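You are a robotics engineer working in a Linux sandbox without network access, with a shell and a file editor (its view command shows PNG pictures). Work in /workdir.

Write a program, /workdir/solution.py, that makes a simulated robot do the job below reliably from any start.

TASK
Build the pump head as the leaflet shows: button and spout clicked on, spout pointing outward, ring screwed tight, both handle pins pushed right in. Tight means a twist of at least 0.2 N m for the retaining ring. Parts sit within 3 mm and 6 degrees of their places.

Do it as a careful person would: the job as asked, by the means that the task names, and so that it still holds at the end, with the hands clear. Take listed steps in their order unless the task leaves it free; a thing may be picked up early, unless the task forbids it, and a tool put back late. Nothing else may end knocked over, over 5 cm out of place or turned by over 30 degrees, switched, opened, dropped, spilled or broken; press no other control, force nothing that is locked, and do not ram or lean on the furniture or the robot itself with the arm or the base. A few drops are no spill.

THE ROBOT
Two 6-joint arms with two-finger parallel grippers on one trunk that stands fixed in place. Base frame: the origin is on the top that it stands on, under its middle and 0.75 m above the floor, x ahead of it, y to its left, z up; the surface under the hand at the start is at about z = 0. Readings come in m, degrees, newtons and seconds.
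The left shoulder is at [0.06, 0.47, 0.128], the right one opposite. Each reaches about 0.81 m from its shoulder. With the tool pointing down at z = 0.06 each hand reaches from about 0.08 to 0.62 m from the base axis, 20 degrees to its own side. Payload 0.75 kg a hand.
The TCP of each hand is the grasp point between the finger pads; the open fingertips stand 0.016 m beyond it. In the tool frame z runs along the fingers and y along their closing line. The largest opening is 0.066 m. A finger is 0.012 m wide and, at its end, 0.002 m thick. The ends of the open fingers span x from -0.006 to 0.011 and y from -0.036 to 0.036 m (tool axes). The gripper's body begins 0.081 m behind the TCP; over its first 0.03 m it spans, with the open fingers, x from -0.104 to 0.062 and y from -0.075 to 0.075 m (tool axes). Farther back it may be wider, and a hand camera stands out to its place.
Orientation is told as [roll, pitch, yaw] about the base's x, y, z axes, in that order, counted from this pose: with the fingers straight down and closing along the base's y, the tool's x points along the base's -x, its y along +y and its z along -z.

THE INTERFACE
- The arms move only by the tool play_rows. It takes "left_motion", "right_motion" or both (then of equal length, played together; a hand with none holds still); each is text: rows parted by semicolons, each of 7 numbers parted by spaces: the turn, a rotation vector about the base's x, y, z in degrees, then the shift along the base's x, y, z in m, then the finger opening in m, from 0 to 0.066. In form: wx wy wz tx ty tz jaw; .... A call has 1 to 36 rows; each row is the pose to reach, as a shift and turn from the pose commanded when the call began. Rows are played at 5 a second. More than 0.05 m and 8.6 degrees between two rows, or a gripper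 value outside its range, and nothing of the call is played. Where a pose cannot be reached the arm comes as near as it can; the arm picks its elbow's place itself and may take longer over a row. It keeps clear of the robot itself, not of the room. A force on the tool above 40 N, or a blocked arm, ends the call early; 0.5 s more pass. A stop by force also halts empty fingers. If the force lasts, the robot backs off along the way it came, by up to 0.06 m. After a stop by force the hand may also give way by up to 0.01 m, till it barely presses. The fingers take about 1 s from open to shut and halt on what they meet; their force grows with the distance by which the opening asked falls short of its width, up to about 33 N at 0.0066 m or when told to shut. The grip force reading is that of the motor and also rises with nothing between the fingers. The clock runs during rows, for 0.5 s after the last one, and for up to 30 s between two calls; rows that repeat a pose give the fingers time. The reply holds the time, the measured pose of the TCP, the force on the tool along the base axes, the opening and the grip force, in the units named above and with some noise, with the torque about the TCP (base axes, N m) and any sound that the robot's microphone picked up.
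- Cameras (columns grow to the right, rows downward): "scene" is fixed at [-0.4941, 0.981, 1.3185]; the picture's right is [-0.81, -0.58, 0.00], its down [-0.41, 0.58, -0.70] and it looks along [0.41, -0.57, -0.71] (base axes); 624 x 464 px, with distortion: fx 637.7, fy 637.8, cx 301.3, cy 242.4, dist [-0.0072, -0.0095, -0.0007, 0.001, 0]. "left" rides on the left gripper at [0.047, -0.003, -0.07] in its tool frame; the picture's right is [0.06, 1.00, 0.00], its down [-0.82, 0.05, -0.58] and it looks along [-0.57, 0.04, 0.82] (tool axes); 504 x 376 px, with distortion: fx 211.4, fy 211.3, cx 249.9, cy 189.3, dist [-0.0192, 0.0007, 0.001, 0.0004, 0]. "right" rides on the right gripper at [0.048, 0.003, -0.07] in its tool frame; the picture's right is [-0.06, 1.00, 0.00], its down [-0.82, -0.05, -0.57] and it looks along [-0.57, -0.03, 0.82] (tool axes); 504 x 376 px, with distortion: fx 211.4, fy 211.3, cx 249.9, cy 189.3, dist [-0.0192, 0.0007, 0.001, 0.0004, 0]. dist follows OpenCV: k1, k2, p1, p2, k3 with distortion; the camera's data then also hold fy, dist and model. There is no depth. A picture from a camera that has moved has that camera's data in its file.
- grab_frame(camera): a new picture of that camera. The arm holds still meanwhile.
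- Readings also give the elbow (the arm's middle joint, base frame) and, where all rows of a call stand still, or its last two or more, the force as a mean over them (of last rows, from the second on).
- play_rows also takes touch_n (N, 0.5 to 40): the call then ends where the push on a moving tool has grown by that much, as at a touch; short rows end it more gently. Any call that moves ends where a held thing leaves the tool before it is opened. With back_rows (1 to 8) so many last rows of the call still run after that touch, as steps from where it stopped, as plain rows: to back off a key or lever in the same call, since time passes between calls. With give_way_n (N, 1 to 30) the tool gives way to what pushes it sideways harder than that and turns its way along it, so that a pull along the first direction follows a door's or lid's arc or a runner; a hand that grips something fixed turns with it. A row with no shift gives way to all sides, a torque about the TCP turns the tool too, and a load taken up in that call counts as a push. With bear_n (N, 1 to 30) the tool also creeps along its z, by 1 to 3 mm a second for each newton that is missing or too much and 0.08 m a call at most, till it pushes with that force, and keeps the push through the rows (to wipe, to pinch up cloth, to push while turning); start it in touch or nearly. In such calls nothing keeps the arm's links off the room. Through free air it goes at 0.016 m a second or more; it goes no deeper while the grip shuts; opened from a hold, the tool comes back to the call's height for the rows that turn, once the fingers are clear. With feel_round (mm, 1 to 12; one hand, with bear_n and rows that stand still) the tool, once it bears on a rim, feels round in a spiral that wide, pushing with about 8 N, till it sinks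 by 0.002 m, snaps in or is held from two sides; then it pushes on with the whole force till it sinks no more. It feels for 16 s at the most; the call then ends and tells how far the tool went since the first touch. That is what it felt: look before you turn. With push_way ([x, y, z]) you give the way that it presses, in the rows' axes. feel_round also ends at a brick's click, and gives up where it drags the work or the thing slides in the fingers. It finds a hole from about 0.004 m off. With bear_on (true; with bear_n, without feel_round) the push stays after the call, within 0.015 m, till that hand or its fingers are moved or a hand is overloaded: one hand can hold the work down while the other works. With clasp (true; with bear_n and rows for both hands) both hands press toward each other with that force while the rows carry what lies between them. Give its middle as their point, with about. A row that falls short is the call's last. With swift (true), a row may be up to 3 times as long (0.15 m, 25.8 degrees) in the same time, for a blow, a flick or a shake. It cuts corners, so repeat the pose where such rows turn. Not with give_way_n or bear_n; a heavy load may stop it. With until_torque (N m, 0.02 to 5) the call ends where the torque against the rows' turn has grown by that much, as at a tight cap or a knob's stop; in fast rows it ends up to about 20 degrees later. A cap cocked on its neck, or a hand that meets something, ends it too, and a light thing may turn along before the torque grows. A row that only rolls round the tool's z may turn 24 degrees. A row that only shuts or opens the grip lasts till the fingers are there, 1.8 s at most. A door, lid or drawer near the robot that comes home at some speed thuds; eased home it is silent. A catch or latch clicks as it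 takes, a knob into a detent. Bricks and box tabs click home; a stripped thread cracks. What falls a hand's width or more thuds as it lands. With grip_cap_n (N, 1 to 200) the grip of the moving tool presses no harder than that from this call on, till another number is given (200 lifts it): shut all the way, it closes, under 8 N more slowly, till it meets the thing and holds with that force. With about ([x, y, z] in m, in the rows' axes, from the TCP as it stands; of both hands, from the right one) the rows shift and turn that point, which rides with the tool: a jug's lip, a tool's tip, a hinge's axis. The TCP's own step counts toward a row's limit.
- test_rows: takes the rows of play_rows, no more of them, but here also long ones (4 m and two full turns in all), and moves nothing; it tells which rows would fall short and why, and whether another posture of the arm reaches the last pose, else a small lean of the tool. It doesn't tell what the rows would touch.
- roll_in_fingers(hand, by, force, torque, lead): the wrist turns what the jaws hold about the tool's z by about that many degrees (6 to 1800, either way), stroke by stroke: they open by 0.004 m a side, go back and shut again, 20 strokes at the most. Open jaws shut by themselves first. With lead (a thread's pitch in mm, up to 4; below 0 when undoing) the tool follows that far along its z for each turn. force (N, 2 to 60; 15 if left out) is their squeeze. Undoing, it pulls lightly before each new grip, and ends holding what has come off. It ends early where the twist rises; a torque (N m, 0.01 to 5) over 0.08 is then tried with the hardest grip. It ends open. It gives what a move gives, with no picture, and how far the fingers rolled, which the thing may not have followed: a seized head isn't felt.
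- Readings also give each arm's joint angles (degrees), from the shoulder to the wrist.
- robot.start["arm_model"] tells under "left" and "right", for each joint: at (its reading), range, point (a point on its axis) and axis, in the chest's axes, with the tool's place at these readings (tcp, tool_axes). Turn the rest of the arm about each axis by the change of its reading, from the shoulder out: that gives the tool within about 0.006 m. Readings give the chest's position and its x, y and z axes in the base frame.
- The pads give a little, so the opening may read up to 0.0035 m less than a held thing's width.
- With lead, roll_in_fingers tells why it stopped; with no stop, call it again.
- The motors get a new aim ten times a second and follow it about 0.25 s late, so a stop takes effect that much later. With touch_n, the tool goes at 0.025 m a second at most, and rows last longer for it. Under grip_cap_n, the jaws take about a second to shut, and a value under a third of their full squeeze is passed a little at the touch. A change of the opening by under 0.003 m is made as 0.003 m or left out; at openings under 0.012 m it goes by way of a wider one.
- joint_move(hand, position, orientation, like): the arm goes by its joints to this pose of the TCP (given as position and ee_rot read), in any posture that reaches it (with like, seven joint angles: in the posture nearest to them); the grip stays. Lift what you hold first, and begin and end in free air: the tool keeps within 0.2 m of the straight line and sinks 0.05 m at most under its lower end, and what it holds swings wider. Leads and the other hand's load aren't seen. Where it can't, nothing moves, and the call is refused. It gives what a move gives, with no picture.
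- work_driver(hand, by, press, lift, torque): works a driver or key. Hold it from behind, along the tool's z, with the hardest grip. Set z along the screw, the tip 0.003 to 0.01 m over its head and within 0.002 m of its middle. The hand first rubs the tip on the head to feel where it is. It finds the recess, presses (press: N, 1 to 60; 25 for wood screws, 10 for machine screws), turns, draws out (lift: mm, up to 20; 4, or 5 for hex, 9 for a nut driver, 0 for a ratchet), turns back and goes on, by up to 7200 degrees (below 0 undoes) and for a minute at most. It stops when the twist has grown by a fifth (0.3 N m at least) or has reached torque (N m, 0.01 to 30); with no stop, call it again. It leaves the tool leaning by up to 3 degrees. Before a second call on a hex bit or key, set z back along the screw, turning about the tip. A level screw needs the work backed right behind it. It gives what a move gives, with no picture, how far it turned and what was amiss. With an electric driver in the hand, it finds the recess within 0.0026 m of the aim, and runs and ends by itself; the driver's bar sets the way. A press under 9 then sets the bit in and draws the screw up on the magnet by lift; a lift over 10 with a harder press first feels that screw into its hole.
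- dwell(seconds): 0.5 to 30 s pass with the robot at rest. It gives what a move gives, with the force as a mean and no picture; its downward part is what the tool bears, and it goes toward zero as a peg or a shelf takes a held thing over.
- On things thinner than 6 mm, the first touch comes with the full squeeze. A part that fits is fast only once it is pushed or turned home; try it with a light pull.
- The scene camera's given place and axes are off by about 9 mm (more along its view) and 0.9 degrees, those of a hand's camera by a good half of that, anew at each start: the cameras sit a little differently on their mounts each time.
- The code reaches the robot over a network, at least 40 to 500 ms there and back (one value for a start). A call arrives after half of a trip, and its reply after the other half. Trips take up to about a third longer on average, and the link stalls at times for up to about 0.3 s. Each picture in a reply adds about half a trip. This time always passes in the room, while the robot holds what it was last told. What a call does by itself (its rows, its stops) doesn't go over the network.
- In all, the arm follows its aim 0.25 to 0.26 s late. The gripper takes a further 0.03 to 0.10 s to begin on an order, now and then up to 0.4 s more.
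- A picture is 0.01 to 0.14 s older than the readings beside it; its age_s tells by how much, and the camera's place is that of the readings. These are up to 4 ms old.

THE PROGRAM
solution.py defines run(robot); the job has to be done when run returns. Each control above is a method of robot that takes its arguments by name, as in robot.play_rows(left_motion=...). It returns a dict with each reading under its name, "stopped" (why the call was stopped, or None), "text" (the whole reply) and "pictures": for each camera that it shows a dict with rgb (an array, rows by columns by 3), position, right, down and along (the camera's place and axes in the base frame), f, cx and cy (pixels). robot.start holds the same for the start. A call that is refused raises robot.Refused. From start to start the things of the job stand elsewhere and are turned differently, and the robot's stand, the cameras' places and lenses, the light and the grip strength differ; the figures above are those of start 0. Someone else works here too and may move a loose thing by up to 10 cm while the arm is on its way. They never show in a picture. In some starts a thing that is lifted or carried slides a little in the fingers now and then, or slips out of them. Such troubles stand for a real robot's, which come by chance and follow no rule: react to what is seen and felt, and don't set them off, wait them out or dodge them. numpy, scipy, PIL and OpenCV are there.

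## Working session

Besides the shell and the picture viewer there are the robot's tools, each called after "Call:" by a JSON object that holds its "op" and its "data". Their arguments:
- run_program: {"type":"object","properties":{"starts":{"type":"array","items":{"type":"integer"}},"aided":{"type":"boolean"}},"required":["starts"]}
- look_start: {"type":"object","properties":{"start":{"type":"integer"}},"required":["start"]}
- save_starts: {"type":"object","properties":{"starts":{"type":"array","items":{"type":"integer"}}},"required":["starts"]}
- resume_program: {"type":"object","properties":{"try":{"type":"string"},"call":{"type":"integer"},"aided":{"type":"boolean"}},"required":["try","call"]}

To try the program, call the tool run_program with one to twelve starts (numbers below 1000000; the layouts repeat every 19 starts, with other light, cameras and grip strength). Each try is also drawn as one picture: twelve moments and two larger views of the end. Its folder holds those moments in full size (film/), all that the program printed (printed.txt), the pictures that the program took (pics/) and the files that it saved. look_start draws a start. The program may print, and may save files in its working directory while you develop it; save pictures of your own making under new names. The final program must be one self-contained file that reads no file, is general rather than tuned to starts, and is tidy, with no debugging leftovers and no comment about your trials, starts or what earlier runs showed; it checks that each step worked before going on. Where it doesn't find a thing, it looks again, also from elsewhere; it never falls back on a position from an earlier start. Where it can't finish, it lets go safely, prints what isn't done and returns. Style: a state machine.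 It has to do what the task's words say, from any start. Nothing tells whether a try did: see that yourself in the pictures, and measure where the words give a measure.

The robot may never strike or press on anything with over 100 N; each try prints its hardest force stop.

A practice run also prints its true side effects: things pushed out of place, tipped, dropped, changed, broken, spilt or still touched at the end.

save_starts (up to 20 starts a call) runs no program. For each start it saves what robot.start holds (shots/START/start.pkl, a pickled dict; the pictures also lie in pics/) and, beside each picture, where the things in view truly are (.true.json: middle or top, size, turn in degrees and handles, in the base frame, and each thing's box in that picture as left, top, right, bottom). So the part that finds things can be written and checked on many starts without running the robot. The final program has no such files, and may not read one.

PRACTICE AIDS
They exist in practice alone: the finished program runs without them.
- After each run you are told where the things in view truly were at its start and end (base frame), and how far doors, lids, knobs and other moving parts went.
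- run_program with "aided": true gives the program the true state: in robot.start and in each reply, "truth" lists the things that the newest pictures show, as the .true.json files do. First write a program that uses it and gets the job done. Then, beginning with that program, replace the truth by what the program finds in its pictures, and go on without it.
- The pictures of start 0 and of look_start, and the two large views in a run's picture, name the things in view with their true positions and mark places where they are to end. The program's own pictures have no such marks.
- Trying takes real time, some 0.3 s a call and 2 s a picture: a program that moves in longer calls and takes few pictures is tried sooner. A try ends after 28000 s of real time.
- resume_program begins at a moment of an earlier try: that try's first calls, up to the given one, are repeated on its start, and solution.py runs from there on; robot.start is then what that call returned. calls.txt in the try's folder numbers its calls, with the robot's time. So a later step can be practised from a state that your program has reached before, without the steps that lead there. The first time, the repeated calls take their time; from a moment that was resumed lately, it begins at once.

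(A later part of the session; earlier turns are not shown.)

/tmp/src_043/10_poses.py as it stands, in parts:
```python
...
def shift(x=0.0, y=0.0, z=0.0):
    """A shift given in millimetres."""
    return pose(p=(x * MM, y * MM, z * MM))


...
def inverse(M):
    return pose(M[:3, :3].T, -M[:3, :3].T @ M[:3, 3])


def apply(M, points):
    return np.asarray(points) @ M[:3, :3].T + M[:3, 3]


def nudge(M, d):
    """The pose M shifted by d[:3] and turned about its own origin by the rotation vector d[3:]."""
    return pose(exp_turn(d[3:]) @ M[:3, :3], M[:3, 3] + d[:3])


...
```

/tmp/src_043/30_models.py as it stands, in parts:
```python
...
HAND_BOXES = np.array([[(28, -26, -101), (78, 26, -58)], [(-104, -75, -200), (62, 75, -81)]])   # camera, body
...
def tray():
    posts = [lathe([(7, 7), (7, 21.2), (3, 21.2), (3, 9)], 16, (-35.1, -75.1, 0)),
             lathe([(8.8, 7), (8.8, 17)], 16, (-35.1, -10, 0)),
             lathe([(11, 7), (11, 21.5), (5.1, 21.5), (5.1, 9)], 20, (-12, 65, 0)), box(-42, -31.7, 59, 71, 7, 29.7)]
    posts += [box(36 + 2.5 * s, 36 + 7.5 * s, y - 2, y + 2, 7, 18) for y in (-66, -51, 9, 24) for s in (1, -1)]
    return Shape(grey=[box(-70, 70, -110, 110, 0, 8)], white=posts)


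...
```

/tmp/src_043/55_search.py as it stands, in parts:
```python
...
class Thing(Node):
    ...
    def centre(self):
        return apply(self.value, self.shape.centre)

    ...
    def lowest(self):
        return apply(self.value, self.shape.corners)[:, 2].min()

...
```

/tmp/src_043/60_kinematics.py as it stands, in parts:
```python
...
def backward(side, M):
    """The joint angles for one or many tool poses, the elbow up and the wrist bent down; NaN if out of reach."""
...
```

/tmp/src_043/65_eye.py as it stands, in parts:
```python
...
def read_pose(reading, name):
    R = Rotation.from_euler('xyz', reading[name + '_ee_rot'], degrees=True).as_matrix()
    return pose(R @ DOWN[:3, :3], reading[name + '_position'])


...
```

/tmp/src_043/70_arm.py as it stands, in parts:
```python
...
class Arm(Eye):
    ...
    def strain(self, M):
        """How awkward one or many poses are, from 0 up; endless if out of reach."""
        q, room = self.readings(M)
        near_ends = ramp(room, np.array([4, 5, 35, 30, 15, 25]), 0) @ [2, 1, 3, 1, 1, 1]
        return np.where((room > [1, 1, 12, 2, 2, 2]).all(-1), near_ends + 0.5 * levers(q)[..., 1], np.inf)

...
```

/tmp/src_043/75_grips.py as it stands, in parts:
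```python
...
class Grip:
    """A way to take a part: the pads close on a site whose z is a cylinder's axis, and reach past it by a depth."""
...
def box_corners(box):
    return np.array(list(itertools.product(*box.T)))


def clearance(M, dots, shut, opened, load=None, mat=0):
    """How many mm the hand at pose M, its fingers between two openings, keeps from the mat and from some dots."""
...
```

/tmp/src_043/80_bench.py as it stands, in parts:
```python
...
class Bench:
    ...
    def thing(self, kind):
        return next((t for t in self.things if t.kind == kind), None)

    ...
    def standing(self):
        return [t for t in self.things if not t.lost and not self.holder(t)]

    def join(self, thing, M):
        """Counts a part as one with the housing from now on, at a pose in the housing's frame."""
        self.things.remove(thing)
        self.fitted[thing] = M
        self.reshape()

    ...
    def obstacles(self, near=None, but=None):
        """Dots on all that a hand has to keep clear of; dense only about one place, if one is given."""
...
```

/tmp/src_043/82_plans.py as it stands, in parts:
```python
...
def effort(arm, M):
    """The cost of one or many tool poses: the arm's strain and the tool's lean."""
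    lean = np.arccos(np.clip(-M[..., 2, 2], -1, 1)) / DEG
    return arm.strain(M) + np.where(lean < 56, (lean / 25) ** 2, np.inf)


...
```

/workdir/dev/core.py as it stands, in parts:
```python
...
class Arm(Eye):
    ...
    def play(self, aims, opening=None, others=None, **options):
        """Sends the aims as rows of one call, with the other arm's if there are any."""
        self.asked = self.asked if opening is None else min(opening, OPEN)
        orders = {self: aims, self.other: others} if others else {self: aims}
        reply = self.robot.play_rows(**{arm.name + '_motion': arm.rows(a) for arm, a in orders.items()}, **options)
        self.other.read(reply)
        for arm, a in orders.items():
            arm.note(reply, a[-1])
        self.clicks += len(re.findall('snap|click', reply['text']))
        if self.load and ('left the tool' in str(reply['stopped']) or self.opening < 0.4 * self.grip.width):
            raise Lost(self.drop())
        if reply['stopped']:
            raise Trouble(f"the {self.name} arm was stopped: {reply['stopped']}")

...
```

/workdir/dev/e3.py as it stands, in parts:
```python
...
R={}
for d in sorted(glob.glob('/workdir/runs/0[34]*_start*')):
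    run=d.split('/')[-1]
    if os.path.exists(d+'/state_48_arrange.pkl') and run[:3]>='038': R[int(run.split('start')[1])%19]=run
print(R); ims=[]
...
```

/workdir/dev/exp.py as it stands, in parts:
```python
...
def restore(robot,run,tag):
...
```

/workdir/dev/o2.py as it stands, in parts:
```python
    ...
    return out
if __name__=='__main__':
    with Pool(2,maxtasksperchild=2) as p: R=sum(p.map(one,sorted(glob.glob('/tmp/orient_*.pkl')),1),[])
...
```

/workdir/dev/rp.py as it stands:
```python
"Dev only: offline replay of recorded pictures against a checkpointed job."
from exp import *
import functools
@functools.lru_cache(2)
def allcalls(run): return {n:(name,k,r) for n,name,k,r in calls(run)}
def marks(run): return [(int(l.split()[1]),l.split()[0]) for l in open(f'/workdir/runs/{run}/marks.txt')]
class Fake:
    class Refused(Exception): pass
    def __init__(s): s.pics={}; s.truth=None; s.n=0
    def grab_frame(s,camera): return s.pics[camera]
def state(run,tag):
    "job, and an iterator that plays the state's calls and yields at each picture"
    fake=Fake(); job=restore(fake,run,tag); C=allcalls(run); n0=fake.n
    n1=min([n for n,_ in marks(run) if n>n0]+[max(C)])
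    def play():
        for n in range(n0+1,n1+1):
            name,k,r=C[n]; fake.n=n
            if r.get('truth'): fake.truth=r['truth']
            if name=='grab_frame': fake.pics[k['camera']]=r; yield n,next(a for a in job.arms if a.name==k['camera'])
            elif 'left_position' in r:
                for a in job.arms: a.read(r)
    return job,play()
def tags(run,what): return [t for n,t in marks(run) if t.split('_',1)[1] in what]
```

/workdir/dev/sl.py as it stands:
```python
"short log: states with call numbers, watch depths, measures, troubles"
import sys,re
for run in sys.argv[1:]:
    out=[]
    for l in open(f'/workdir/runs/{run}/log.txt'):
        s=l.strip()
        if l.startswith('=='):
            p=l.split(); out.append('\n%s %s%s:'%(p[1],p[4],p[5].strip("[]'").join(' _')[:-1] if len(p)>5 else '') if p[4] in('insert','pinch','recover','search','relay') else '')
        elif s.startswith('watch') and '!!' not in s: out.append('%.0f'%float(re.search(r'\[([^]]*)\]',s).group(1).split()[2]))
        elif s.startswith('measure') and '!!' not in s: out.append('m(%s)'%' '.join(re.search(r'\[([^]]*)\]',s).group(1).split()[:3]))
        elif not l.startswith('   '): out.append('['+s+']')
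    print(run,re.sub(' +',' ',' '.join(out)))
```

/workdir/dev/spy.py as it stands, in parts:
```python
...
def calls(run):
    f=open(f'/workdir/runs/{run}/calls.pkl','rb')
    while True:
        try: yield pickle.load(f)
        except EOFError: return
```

View /workdir/v/grounds.png

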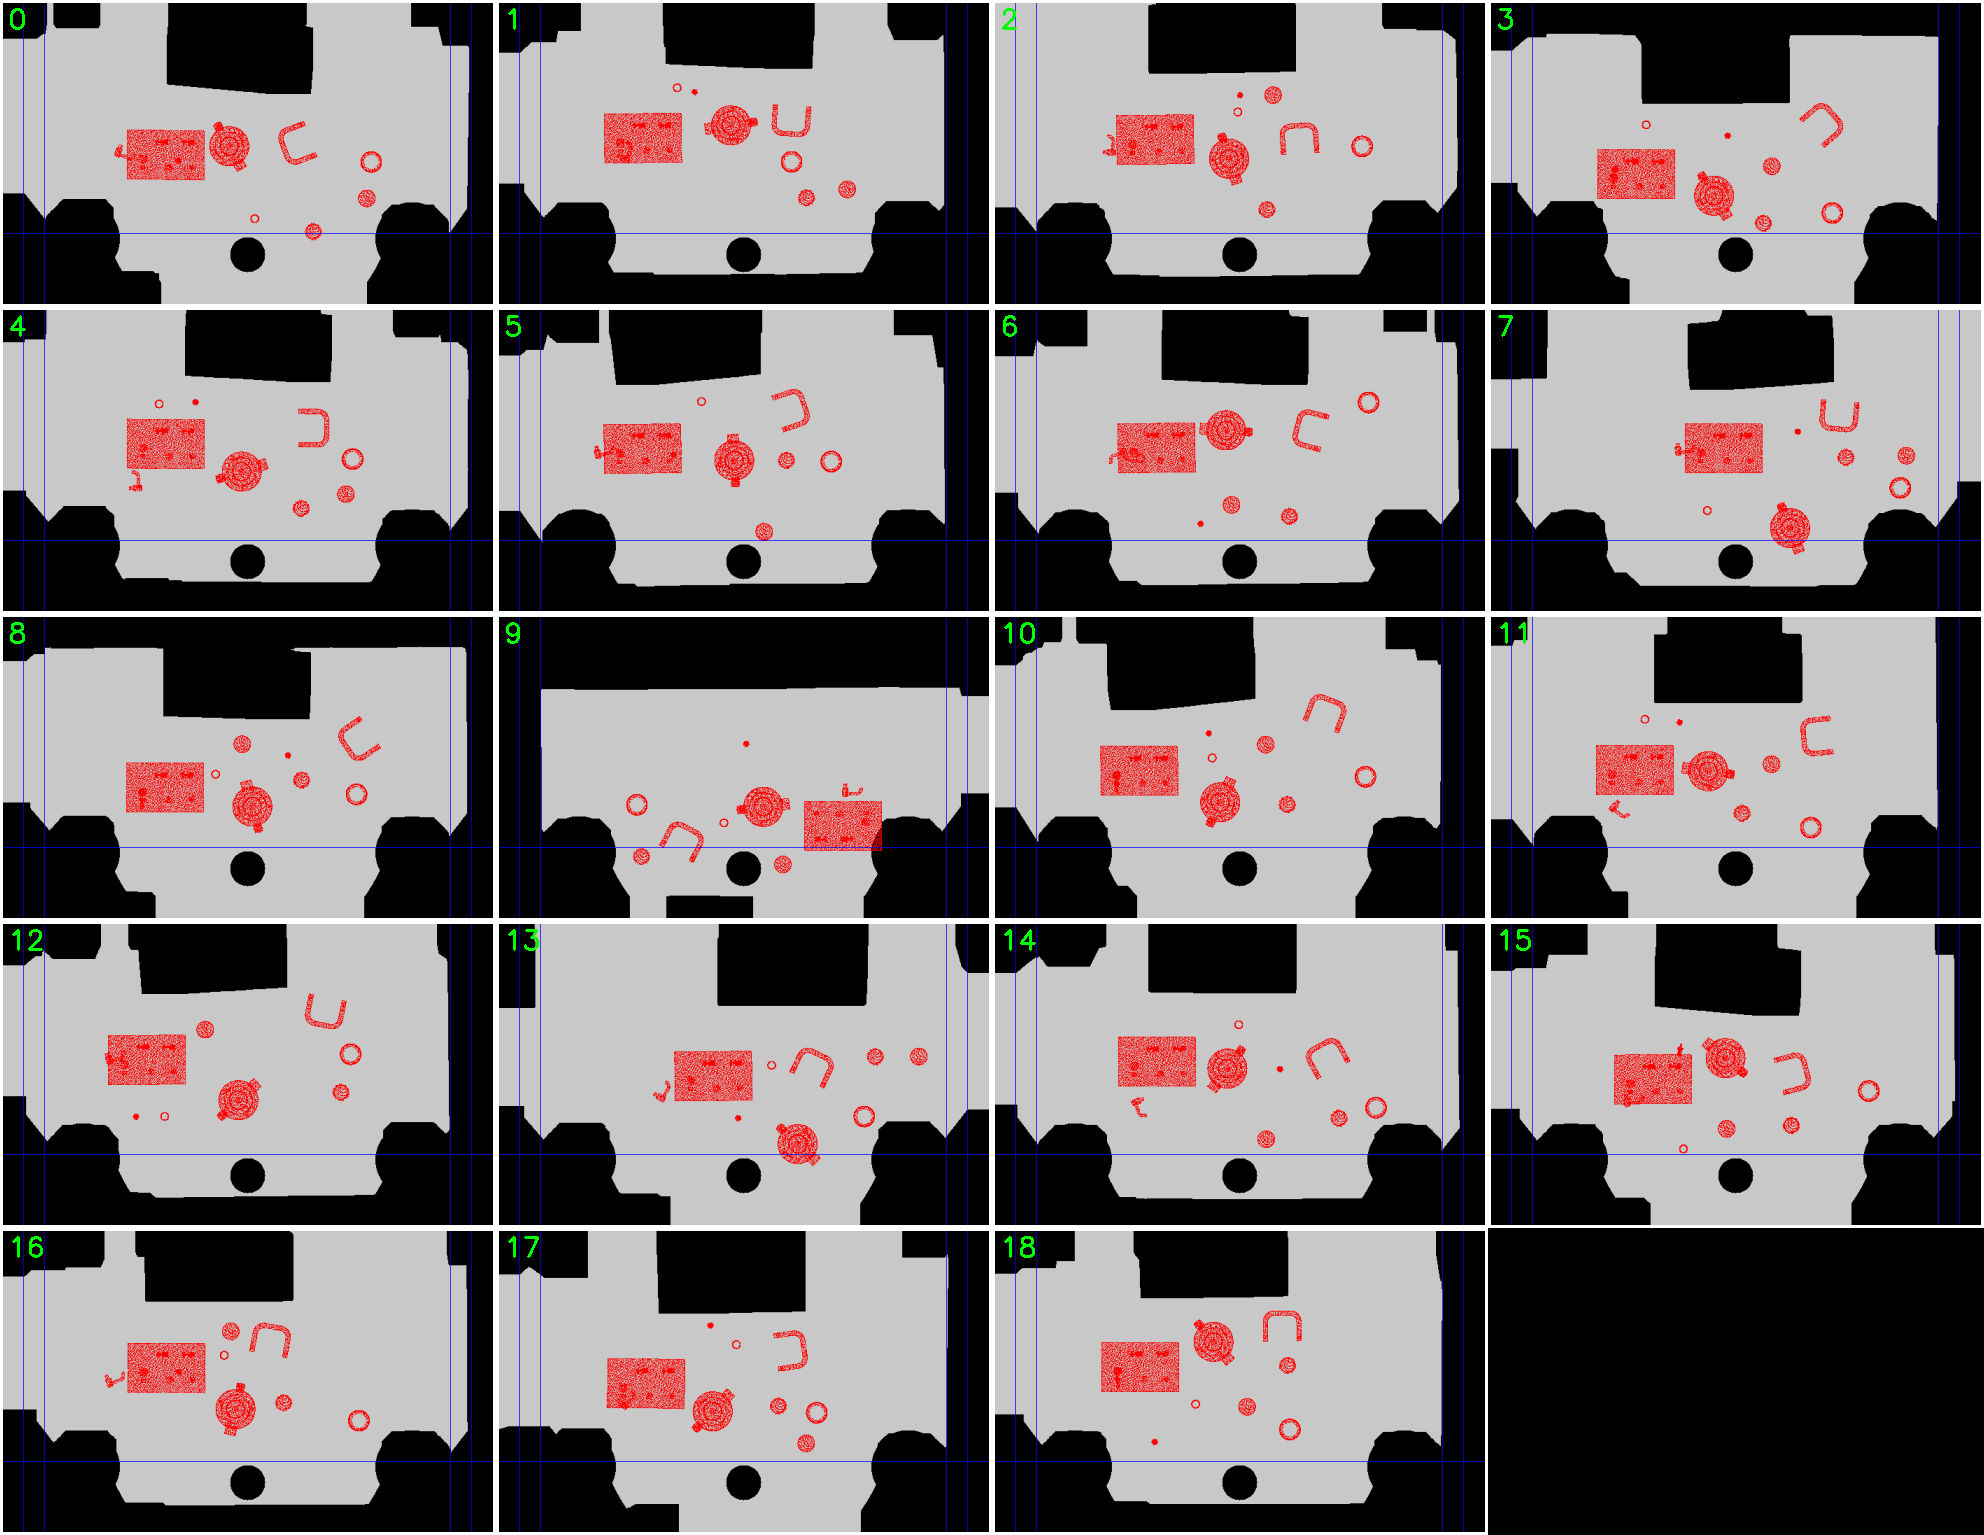

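```bash
cd /workdir/dev; export OMP_NUM_THREADS=1 OPENBLAS_NUM_THREADS=1 PYTHONPATH=.:$PYTHONPATH; grep -n "HAND_BOXES" -B1 -A4 ../src/30_models.py ../src/65_eye.py | head -30; cat > e4.py <<'E'
from rp import *
import glob
from multiprocessing import Pool
CORN=np.vstack([box_corners(b) for b in HAND_BOXES])*MM
def edges(ground):
    xs,ys=PLAN[ground.sum(1)*CELL>0.2,0,0],PLAN[0,ground.sum(0)*CELL>0.15,1]
    return xs.max(),ys.max(),-ys.min()
def one(run):
    job=restore(None,run,'48_arrange'); ex,el,er=edges(job.ground); last=None; worst={}
    st=marks(run)
    for n,name,k,r in calls(run):
        if name=='play_rows' and last:
            for s,side in SIDES.items():
                if s+'_motion' not in k: continue
                M0=read_pose(last,s); rows=np.array([[float(x) for x in row.split()] for row in k[s+'_motion'].split(';')])
                Ms=np.array([nudge(M0,np.r_[d[3:6],d[:3]*DEG]) for d in rows]); q=backward(side,Ms).T
                up=0.47+(0.025-0.3*np.sin(q[1]))*np.sin(q[0])+0.045*np.cos(q[0]); h=Ms[:,:2,:3]@CORN.T+Ms[:,:2,3:]
                e=el if side>0 else er
                for key,v in (('up'+s[0],np.nanmax(up)-e),('hand'+s[0],(side*h[:,1]).max()-e),('x',h[:,0].max()-ex)):
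                    if v>worst.get(key,(-9,))[0]: worst[key]=(v,n,[t for m,t in st if m<n][-1].split('_')[1])
        if 'left_position' in r: last=r
    return run,(ex,el,er),worst
if __name__=='__main__':
    runs=[d.split('/')[-1] for d in sorted(glob.glob('/workdir/runs/0[34]*_start*')) if os.path.exists(d+'/state_48_arrange.pkl') and d.split('/')[-1][:3]>='037']
    with Pool(2) as p:
        for run,e,w in p.imap(one,runs):
            print(run,int(run.split('start')[1])%19,np.round(e,3),' '.join('%s %+d(%d %s)'%(k,v[0]*1000,v[1],v[2]) for k,v in w.items() if v[0]>0.009))
E
python3 e4.py
```

```text
../src/30_models.py-17-FINGERS = {side: finger(side) for side in (1, -1)}
../src/30_models.py:18:HAND_BOXES = np.array([[(28, -26, -101), (78, 26, -58)], [(-104, -75, -200), (62, 75, -81)]])   # camera, body
../src/30_models.py:19:HAND_BODY = Shape(black=[box(*ends.T.ravel()) for ends in HAND_BOXES])
../src/30_models.py-20-
../src/30_models.py-21-
../src/30_models.py-22-@functools.lru_cache(8)
../src/30_models.py-23-def hand(opening):
037_start19 0 [0.72 0.7  0.63] 
037_start20 1 [0.72 0.7  0.57] upr +12(47 survey)
037_start21 2 [0.72 0.7  0.62] 
037_start22 3 [0.63 0.7  0.58] upr +22(258 insert)
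037_start23 4 [0.72 0.7  0.63] 
037_start25 6 [0.72 0.7  0.62] 
037_start26 7 [0.72 0.7  0.7 ] 
037_start27 8 [0.63 0.7  0.63] 
037_start29 10 [0.72 0.7  0.57] upr +10(47 survey)
037_start36 17 [0.72 0.7  0.58] 
038_start40 2 [0.72 0.7  0.62] 
038_start41 3 [0.63 0.7  0.58] 
038_start42 4 [0.72 0.7  0.63] handl +131(422 fetch)
038_start43 5 [0.72 0.7  0.57] upr +12(252 search)
038_start44 6 [0.72 0.7  0.62] 
038_start45 7 [0.72 0.7  0.7 ] 
038_start46 8 [0.63 0.7  0.62] 
038_start47 9 [0.52 0.58 0.7 ] upl +9(617 search) x +53(917 fetch)
038_start48 10 [0.72 0.7  0.57] upr +13(607 search)
038_start49 11 [0.72 0.7  0.57] upr +23(456 search)
039_start50 12 [0.72 0.7  0.57] upr +10(47 survey)
039_start51 13 [0.72 0.7  0.7 ] upr +17(66 arrange)
039_start52 14 [0.72 0.7  0.63] 
039_start53 15 [0.72 0.7  0.62] 
039_start54 16 [0.72 0.7  0.63] 
039_start55 17 [0.72 0.7  0.58] 
039_start56 18 [0.72 0.7  0.58] upr +12(378 search)
039_start57 0 [0.72 0.7  0.63] 
039_start58 1 [0.72 0.7  0.57] upr +11(47 survey)
039_start59 2 [0.72 0.7  0.62] 
040_start60 3 [0.63 0.7  0.58] upr +9(730 search)
040_start61 4 [0.72 0.7  0.63] 
040_start62 5 [0.72 0.7  0.57] upr +14(948 insert)
040_start63 6 [0.72 0.7  0.62] 
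040_start64 7 [0.72 0.7  0.7 ] 
040_start65 8 [0.63 0.7  0.63] upr +12(359 fetch)
040_start66 9 [0.52 0.58 0.7 ] upl +12(354 insert) x +83(794 insert)
040_start67 10 [0.72 0.7  0.57] upr +13(873 search)
040_start68 11 [0.72 0.7  0.57] upr +26(601 search)
040_start69 12 [0.72 0.7  0.57] upr +12(391 search)
042_start74 17 [0.72 0.7  0.58] 
042_start77 1 [0.72 0.7  0.57] upr +11(45 survey)
043_start80 4 [0.72 0.7  0.63] 
043_start81 5 [0.72 0.7  0.57] upr +10(47 survey)
043_start82 6 [0.72 0.7  0.62] 
043_start83 7 [0.72 0.7  0.7 ] 
043_start84 8 [0.63 0.7  0.63] 
043_start85 9 [0.52 0.58 0.7 ] upl +9(320 insert) x +40(675 search)
043_start86 10 [0.72 0.7  0.57] upr +21(669 pinch)
043_start87 11 [0.72 0.7  0.57] upr +10(47 survey)
043_start88 12 [0.72 0.7  0.57] upr +10(47 survey)
043_start93 17 [0.72 0.7  0.58] upr +63(251 search)
```

```bash
cd /workdir/dev; export OMP_NUM_THREADS=1 OPENBLAS_NUM_THREADS=1 PYTHONPATH=.:$PYTHONPATH; python3 sl.py 043_start85 2>/dev/null | tail -60 | cut -c1-230; for r in 038_start47 040_start66 035_start9; do echo $r; grep -n "take.*pin\|relay" ../runs/$r/log.txt | cut -c1-200 | head -8; done
```

```text
043_start85  
78 insert valve: 79 21 14 2 m(-0.3 0.1 0.) 
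120 insert spring: 74 18 12 3 m(-0.1 -0.3 -0.4) 
143 relay bellows: 
194 insert bellows: 76 42 38 37 28 15 2 m(0.3 -0.4 0.1) 
240 relay button: 
274 insert button: 33 17 11 0 m(-0.8 -1.3 1.6) 
319 insert ring: 40 20 14 -0 m(-0.1 -0.2 -0.4) [fetch: the fingers closed to 16.1 mm on the spout] 
423 recover spout: 
455 insert spout: 71 17 14 14 6 m(0.1 0.5 0.6) 
529 insert handle: 58 25 19 10 4 2 m(1.1 -0.6 0.5) 
565 relay pin: 
599 insert pin: 34 33 27 22 14 6 m(0. 1.2 6.3) 
632 relay pin: [relay: no grip brings the pin to its place] 
632 recover pin: 
634 search pin: 
649 relay pin: [relay: no grip brings the pin to its place] 
649 recover pin: 
651 search pin: 
663 relay pin: [relay: no grip brings the pin to its place] 
663 recover pin: 
673 search pin: 
722 relay pin: [relay: no grip brings the pin to its place] 
722 recover pin: 
724 search pin: 
735 relay pin: [relay: no grip brings the pin to its place] 
735 recover pin: 
737 search pin: 
749 relay pin: [relay: no grip brings the pin to its place] 
749 recover pin: 
759 search pin: 
808 relay pin: [relay: no grip brings the pin to its place] 
808 recover pin: 
810 search pin: 
821 relay pin: [relay: no grip brings the pin to its place] 
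821 recover pin: 
823 search pin: 
835 relay pin: [relay: no grip brings the pin to its place] 
835 recover pin: 
845 search pin: 
894 relay pin: [relay: no grip brings the pin to its place] 
894 recover pin: 
896 search pin: 
907 relay pin: [relay: no grip brings the pin to its place] 
907 recover pin: 
909 search pin: 
921 relay pin: [relay: no grip brings the pin to its place] 
921 recover pin: 
931 search pin: 
980 relay pin: [relay: no grip brings the pin to its place] [Not done: the pin is not fitted; the pins are not pushed right in]
038_start47
51:== 141 t None relay ['bellows']
54:relay: the bellows is not where it was
61:== 162 t None relay ['bellows']
87:== 230 t None relay ['button']
277:    take right pin w 11.6 z [-0.24 -0.15 -0.96] held [-0.3 -0.   1.9 -0.2 -3.3  0.8]
289:    take right pin w 11.6 z [-0.1   0.07 -0.99] held [ 0.3  0.   0.6 -0.   0.9  0. ]
309:== 1060 t None relay ['pin']
310:relay: no grip brings the pin to its place
040_start66
51:== 137 t None relay ['bellows']
78:== 224 t None relay ['button']
203:== 647 t None relay ['handle']
238:    take right pin w 11.3 z [-0.25 -0.16 -0.95] held [ 0.4  0.   0.6 -0.1 -0.  -0.3]
250:    take right pin w 11.3 z [-0.06  0.03 -1.  ] held [ 0.1  0.   1.1  0.2 -4.7 -0.5]
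267:== 826 t None relay ['pin']
268:relay: no grip brings the pin to its place
275:== 841 t None relay ['pin']
035_start9
51:== 138 t None relay ['bellows']
76:== 201 t None relay ['button']
173:== 513 t None relay ['pin']
176:    take right pin w 11.6 z [-0.24  0.24 -0.94] held [-0.2  0.   0.7  0.   0.1  0.2]
182:    take right pin w 11.6 z [-0.16 -0.04 -0.99] held [-0.2 -0.   0.5 -0.  -0.3 -0.2]
206:    take right pin w 11.6 z [-0.22 -0.11 -0.97] held [ 0.8 -0.   0.2  0.  -4.1  1.4]
```

```bash
cd /workdir/dev; export OMP_NUM_THREADS=1 OPENBLAS_NUM_THREADS=1 PYTHONPATH=.:$PYTHONPATH; for r in 038_start47 040_start66 035_start9; do echo $r; python3 sl.py $r | tail -12 | cut -c1-200; done; cat > e5.py <<'E'
from rp import *
np.set_printoptions(precision=2,suppress=True,linewidth=170)
job=restore(None,sys.argv[1],sys.argv[2]); t=job.part
print(t.centre()/MM,t.value[:3,2],job.pump.centre()/MM)
dots,mat=job.obstacles(t.centre(),t),t.lowest()/MM*(t.lowest()<5*MM)
own=np.vstack([x.dots() for x in job.standing() if x is not t])
for name,D in (('S',SHIFTING),('F',FITTING)):
  for i,f in enumerate(D[t.kind]):
    for arm in job.arms:
        tools=t.value@np.array([g.tool for g in f]); e=effort(arm,tools); s=arm.strain(tools@APPROACH)
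        for k in np.flatnonzero(np.isfinite(e)):
            print(name,i,arm.name,k,'z',tools[k][:3,2],'q',(backward(arm.side,tools[k])/DEG).round(),'e %.1f s %.1f'%(e[k],s[k]),'room %.1f own %.1f'%(clearance(tools[k],dots,f[k].width,f[k].wide,mat=mat),clearance(tools[k],own,f[k].width,f[k].wide,mat=mat)))
E
python3 e5.py 043_start85 632_relay
```

```text
038_start47
907 search handle: 
926 insert handle: 64 24 19 10 5 2 m(0.2 0.4 0.5) 
980 insert pin: [insert: the pin is not where it was] 
985 recover pin: 
987 search pin: 
1018 insert pin: 34 33 26 21 16 25 26 21 14 7 m(0.1 1.3 7.1) 
1060 relay pin: [relay: no grip brings the pin to its place] 
1060 recover pin: 
1062 search pin: 
1075 relay pin: 
1133 insert pin: 35 33 27 27 28 27 20 14 7 m(0.2 -1. 7.7) 
1203 pinch pinch: m(0.3 1.5 0.3) m(-0.1 0.6 1.2) [The pump head is built.]
040_start66
684 search handle: 
700 insert handle: 63 26 19 10 4 1 m(0.1 0.3 1.) 
755 insert pin: [insert: the pin is not where it was] 
760 recover pin: 
762 search pin: 
786 insert pin: 33 33 27 27 21 14 6 m(-0.1 0.8 6.1) 
826 relay pin: [relay: no grip brings the pin to its place] 
826 recover pin: 
828 search pin: 
841 relay pin: 
896 insert pin: 35 33 27 23 27 28 27 21 13 6 m(-0.9 -1.4 5.8) 
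967 pinch pinch: m(-0. -0.4 -1.8) m(-0.9 -0. -0.) [The pump head is built.]
035_start9
169 insert bellows: 73 42 36 28 15 1 m(0.3 0.4 0.7) 
201 relay button: 
235 insert button: 35 14 12 10 2 m(-0.7 -1.6 1.1) 
279 insert ring: 42 18 12 0 m(-0.2 -0. -0.7) 
399 insert spout: 74 19 14 14 13 13 6 m(0.8 -0.4 0.5) 
481 insert handle: 64 25 19 12 6 0 m(0.9 0. 0.6) 
513 relay pin: 
547 insert pin: 36 33 26 27 27 22 14 9 m(1.3 1. 10.) 
633 insert pin: 34 33 26 26 22 15 10 m(-0.4 -0.9 10.9) 
704 pinch pinch: m(0.2 0.2 5.8) m(-0.4 -0.3 2.3) [pinch: a pin still stands out] 
738 recover pinch: 
740 pinch pinch: m(0.1 0.3 -0.6) m(-0.7 -0.2 0.3) [The pump head is built.]
[  84.65 -296.14   16.55] [-0.07  1.   -0.04] [274.11 -23.58  35.81]
S 1 right 21 z [-0.7   0.19 -0.69] q [ 41.   4. 146.  41.  66. -75.] e 5.5 s 1.3 room -4.1 own -4.1
S 2 right 19 z [-0.26 -0.05 -0.96] q [ 69. -10. 146.  16.  54. -35.] e 2.3 s 1.2 room -1.6 own -1.6
S 2 right 20 z [-0.5  -0.07 -0.86] q [ 58.  -2. 142.  26.  63. -52.] e 3.1 s 0.9 room -3.7 own -3.7
S 2 right 21 z [-0.71 -0.07 -0.7 ] q [ 50.   9. 138.  31.  72. -63.] e 4.6 s 0.5 room -4.0 own -4.0
S 6 right 7 z [-0.26 -0.05 -0.96] q [ 68. -11. 147.  16.  54. 144.] e 2.5 s 1.7 room -1.6 own -1.6
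S 6 right 8 z [-0.5  -0.07 -0.86] q [ 57.  -3. 143.  25.  63. 127.] e 3.2 s 1.4 room -3.7 own -3.7
S 6 right 9 z [-0.71 -0.07 -0.7 ] q [ 49.   8. 139.  31.  72. 116.] e 4.7 s 1.0 room -4.0 own -4.0
S 7 right 9 z [-0.7   0.19 -0.69] q [ 40.   4. 147.  40.  66. 104.] e 5.5 s 1.8 room -4.1 own -4.1
S 10 right 20 z [-0.5  -0.07 -0.86] q [ 54.  -5. 146.  24.  64. -55.] e 3.4 s 1.1 room -3.6 own -3.6
S 10 right 21 z [-0.71 -0.07 -0.7 ] q [ 46.   6. 141.  29.  73. -66.] e 4.9 s 0.8 room -3.3 own -3.3
S 11 right 20 z [-0.43 -0.48 -0.77] q [ 67.   9. 133.  12.  77. -40.] e 3.4 s 0.2 room -3.6 own -3.6
S 11 right 21 z [-0.61 -0.49 -0.62] q [ 60.  17. 129.  17.  84. -53.] e 4.9 s 0.2 room -12.5 own -13.2
S 12 right 8 z [-0.43 -0.48 -0.77] q [ 66.   8. 133.  11.  77. 140.] e 3.5 s 0.4 room -3.6 own -3.6
S 12 right 9 z [-0.61 -0.49 -0.62] q [ 59.  16. 130.  16.  84. 127.] e 4.9 s 0.2 room -3.3 own -3.3
S 13 right 8 z [-0.5  -0.07 -0.86] q [ 53.  -6. 146.  24.  64. 125.] e 3.5 s 1.6 room -3.6 own -3.6
S 13 right 9 z [-0.71 -0.07 -0.7 ] q [ 45.   6. 142.  28.  73. 114.] e 4.9 s 1.2 room -3.3 own -3.3
F 0 right 8 z [-0.4  -0.56 -0.73] q [ 70.  14. 126.  11.  81. 143.] e 3.4 s 0.2 room -3.7 own -3.7
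F 0 right 9 z [-0.58 -0.56 -0.59] q [ 64.  21. 123.  16.  88. 130.] e 4.9 s 0.2 room -5.3 own -8.9
F 1 right 8 z [-0.45 -0.4  -0.8 ] q [ 66.   8. 132.  15.  75. 139.] e 3.0 s 0.3 room -3.7 own -3.7
F 1 right 9 z [-0.64 -0.41 -0.65] q [ 59.  16. 128.  20.  82. 127.] e 4.5 s 0.2 room -4.3 own -4.3
F 2 right 7 z [-0.24 -0.23 -0.94] q [ 72.  -5. 140.  11.  62. 151.] e 2.9 s 1.4 room -1.6 own -1.6
F 2 right 8 z [-0.48 -0.24 -0.84] q [ 62.   3. 137.  20.  69. 134.] e 2.9 s 0.8 room -3.7 own -3.7
F 2 right 9 z [-0.68 -0.25 -0.69] q [ 54.  12. 133.  25.  77. 122.] e 4.4 s 0.5 room -4.3 own -4.3
```

```bash
cd /workdir/dev; export OMP_NUM_THREADS=1 OPENBLAS_NUM_THREADS=1 PYTHONPATH=.:$PYTHONPATH; sed -n 1,200p ../src/30_models.py | grep -n -i "tray" -A14 | head -60; grep -n "'pin'" -A3 ../src/30_models.py; cat > e6.py <<'E'
from rp import *
np.set_printoptions(precision=2,suppress=True,linewidth=170)
job=restore(None,sys.argv[1],sys.argv[2]); t=job.part; tray=job.thing('tray')
print('pin in tray',(inverse(tray.value)@t.value)[:3,3]/MM,(inverse(tray.value)@t.value)[:3,2], 'tray',tray.value[:3,3]/MM)
dots,mat=job.obstacles(t.centre(),t),t.lowest()/MM*(t.lowest()<5*MM)
arm=job.arms[1]
for z,depth in ((30.5,4),(30.5,2.5),(32,2.5),(32,4)):
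  for pitch in (60,70,80,90,105,120):
    best=(-99,)
    for spin in np.arange(0,360,2.5):
      for sg in (1,-1):
        g=Grip(shift(z=z),12.6,depth,spin,sg*pitch); M=t.value@g.tool
        e=effort(arm,M)+0.3*arm.strain(M@APPROACH)
        if np.isfinite(e):
            r=clearance(M,dots,g.width,g.wide,mat=mat)
            if r>best[0]:
                each=[clearance(M,d[None],g.width,g.wide,mat=-100) for d in dots[np.linalg.norm(dots-M[:3,3],axis=1)<0.04][::3]]
                best=(r,spin,sg,e,M[:3,2],apply(inverse(tray.value),dots[np.linalg.norm(dots-M[:3,3],axis=1)<0.04][::3][np.argmin(each)])/MM)
    print(z,depth,pitch,best)
E
python3 e6.py 043_start85 632_relay | sed 's/np.float64//g' | cut -c1-200
```

```text
57:def tray():
58-    posts = [lathe([(7, 7), (7, 21.2), (3, 21.2), (3, 9)], 16, (-35.1, -75.1, 0)),
59-             lathe([(8.8, 7), (8.8, 17)], 16, (-35.1, -10, 0)),
60-             lathe([(11, 7), (11, 21.5), (5.1, 21.5), (5.1, 9)], 20, (-12, 65, 0)), box(-42, -31.7, 59, 71, 7, 29.7)]
61-    posts += [box(36 + 2.5 * s, 36 + 7.5 * s, y - 2, y + 2, 7, 18) for y in (-66, -51, 9, 24) for s in (1, -1)]
62-    return Shape(grey=[box(-70, 70, -110, 110, 0, 8)], white=posts)
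63-
64-
65-SHAPES = {
66:    'housing': housing(), 'handle': handle(), 'spout': spout(), 'tray': tray(),
67-    'valve': Shape(orange=[lathe([(2.6, 0), (2.6, 13), (8.2, 13), (8.2, 14.6), (4.9, 14.6), (4.9, 34)], 16)]),
68-    'spring': Shape(steel=[hoop([(11.5, 0), (11.5, 34), (10.1, 34), (10.1, 0)], 20)]),
69-    'bellows': Shape(white=[lathe([(23.9, 0), (23.9, 37.7), (5.5, 37.7), (5.5, 46)], 32)]),
70-    'button': Shape(red=[lathe([(23.9, 0), (23.9, 1.5), (20.9, 1.5), (19.6, 18)], 32)]),
71-    'ring': Shape(grey=[hoop([(29.9, 0), (29.8, 19), (21, 19), (21, 17.4), (28, 17.4), (28, 0)])]),
72-    'pin': Shape(steel=[lathe([(1.3, 0), (2.3, 1.5), (2.3, 25)], 12)],
73-                 yellow=[lathe([(6.2, 24.2), (6.2, 34.4), (3.5, 34.7)], 16)]),
74-}
72:    'pin': Shape(steel=[lathe([(1.3, 0), (2.3, 1.5), (2.3, 25)], 12)],
73-                 yellow=[lathe([(6.2, 24.2), (6.2, 34.4), (3.5, 34.7)], 16)]),
74-}
pin in tray [34.46 32.87 14.07] [ 0.06 -1.   -0.04] tray [ 119.99 -280.34    3.02]
30.5 4 60 ((-3.0649071974550814), (112.5), 1, (4.736487964930697), array([-0.3 , -0.55, -0.78]), array([27.05,  2.09,  8.  ]))
30.5 4 70 ((-2.138233361581582), (287.5), -1, (4.143018384505502), array([-0.26, -0.39, -0.88]), array([28.87,  0.42,  8.  ]))
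30.5 4 80 ((-1.4924964041388296), (102.5), 1, (4.4058407524368794), array([-0.2 , -0.22, -0.95]), array([27.05,  2.09,  8.  ]))
30.5 4 90 ((-1.1219019481955064), (280.0), -1, (3.8696839234650566), array([-0.17, -0.05, -0.98]), array([25.03, -1.78,  8.  ]))
30.5 4 105 ((-3.705837244295092), (312.5), -1, (5.598621748549612), array([-0.67,  0.19, -0.72]), array([21.72,  4.55,  8.  ]))
30.5 4 120 (-99,)
30.5 2.5 60 ((-2.0382920800181044), (112.5), 1, (4.694601768795391), array([-0.3 , -0.55, -0.78]), array([25.03, -1.78,  8.  ]))
30.5 2.5 70 ((-1.4501426868859393), (287.5), -1, (4.097910491693124), array([-0.26, -0.39, -0.88]), array([25.03, -1.78,  8.  ]))
30.5 2.5 80 ((-0.905831912352469), (102.5), 1, (4.361433847794327), array([-0.2 , -0.22, -0.95]), array([28.5 ,  7.37, 16.4 ]))
30.5 2.5 90 ((-0.9164003286270238), (107.5), 1, (2.938308612929105), array([-0.3 , -0.06, -0.95]), array([25.03, -1.78,  8.  ]))
30.5 2.5 105 ((-3.35410571989273), (312.5), -1, (5.5806115425580005), array([-0.67,  0.19, -0.72]), array([19.07, -3.23,  8.  ]))
30.5 2.5 120 (-99,)
32 2.5 60 ((-1.9346792802685664), (295.0), -1, (4.31237730941233), array([-0.33, -0.55, -0.76]), array([25.03, -1.78,  8.  ]))
32 2.5 70 ((-1.2471879338364904), (287.5), -1, (4.139228047847249), array([-0.26, -0.39, -0.88]), array([25.03, -1.78,  8.  ]))
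32 2.5 80 ((-0.676501596999497), (102.5), 1, (4.399191945097403), array([-0.2 , -0.22, -0.95]), array([43.38,  7.  , 14.47]))
32 2.5 90 ((-0.06067611804647388), (100.0), 1, (4.064333009512626), array([-0.17, -0.05, -0.98]), array([42.21,  7.  , 17.95]))
32 2.5 105 ((-3.315282863127349), (312.5), -1, (5.561806624544914), array([-0.67,  0.19, -0.72]), array([23.15, -0.38,  8.  ]))
32 2.5 120 (-99,)
32 4 60 ((-2.3349920800181114), (112.5), 1, (4.777297781190209), array([-0.3 , -0.55, -0.78]), array([28.87,  0.42,  8.  ]))
32 4 70 ((-1.8405879338364872), (107.5), 1, (4.1819430295827456), array([-0.26, -0.39, -0.88]), array([25.03, -1.78,  8.  ]))
32 4 80 ((-1.3894535755112651), (102.5), 1, (4.4435092564492376), array([-0.2 , -0.22, -0.95]), array([25.03, -1.78,  8.  ]))
32 4 90 ((-1.1129366495502213), (280.0), -1, (3.935241696420516), array([-0.17, -0.05, -0.98]), array([27.05,  2.09,  8.  ]))
32 4 105 ((-3.8594204656589244), (312.5), -1, (5.57970996161057), array([-0.67,  0.19, -0.72]), array([21.72,  4.55,  8.  ]))
32 4 120 (-99,)
```

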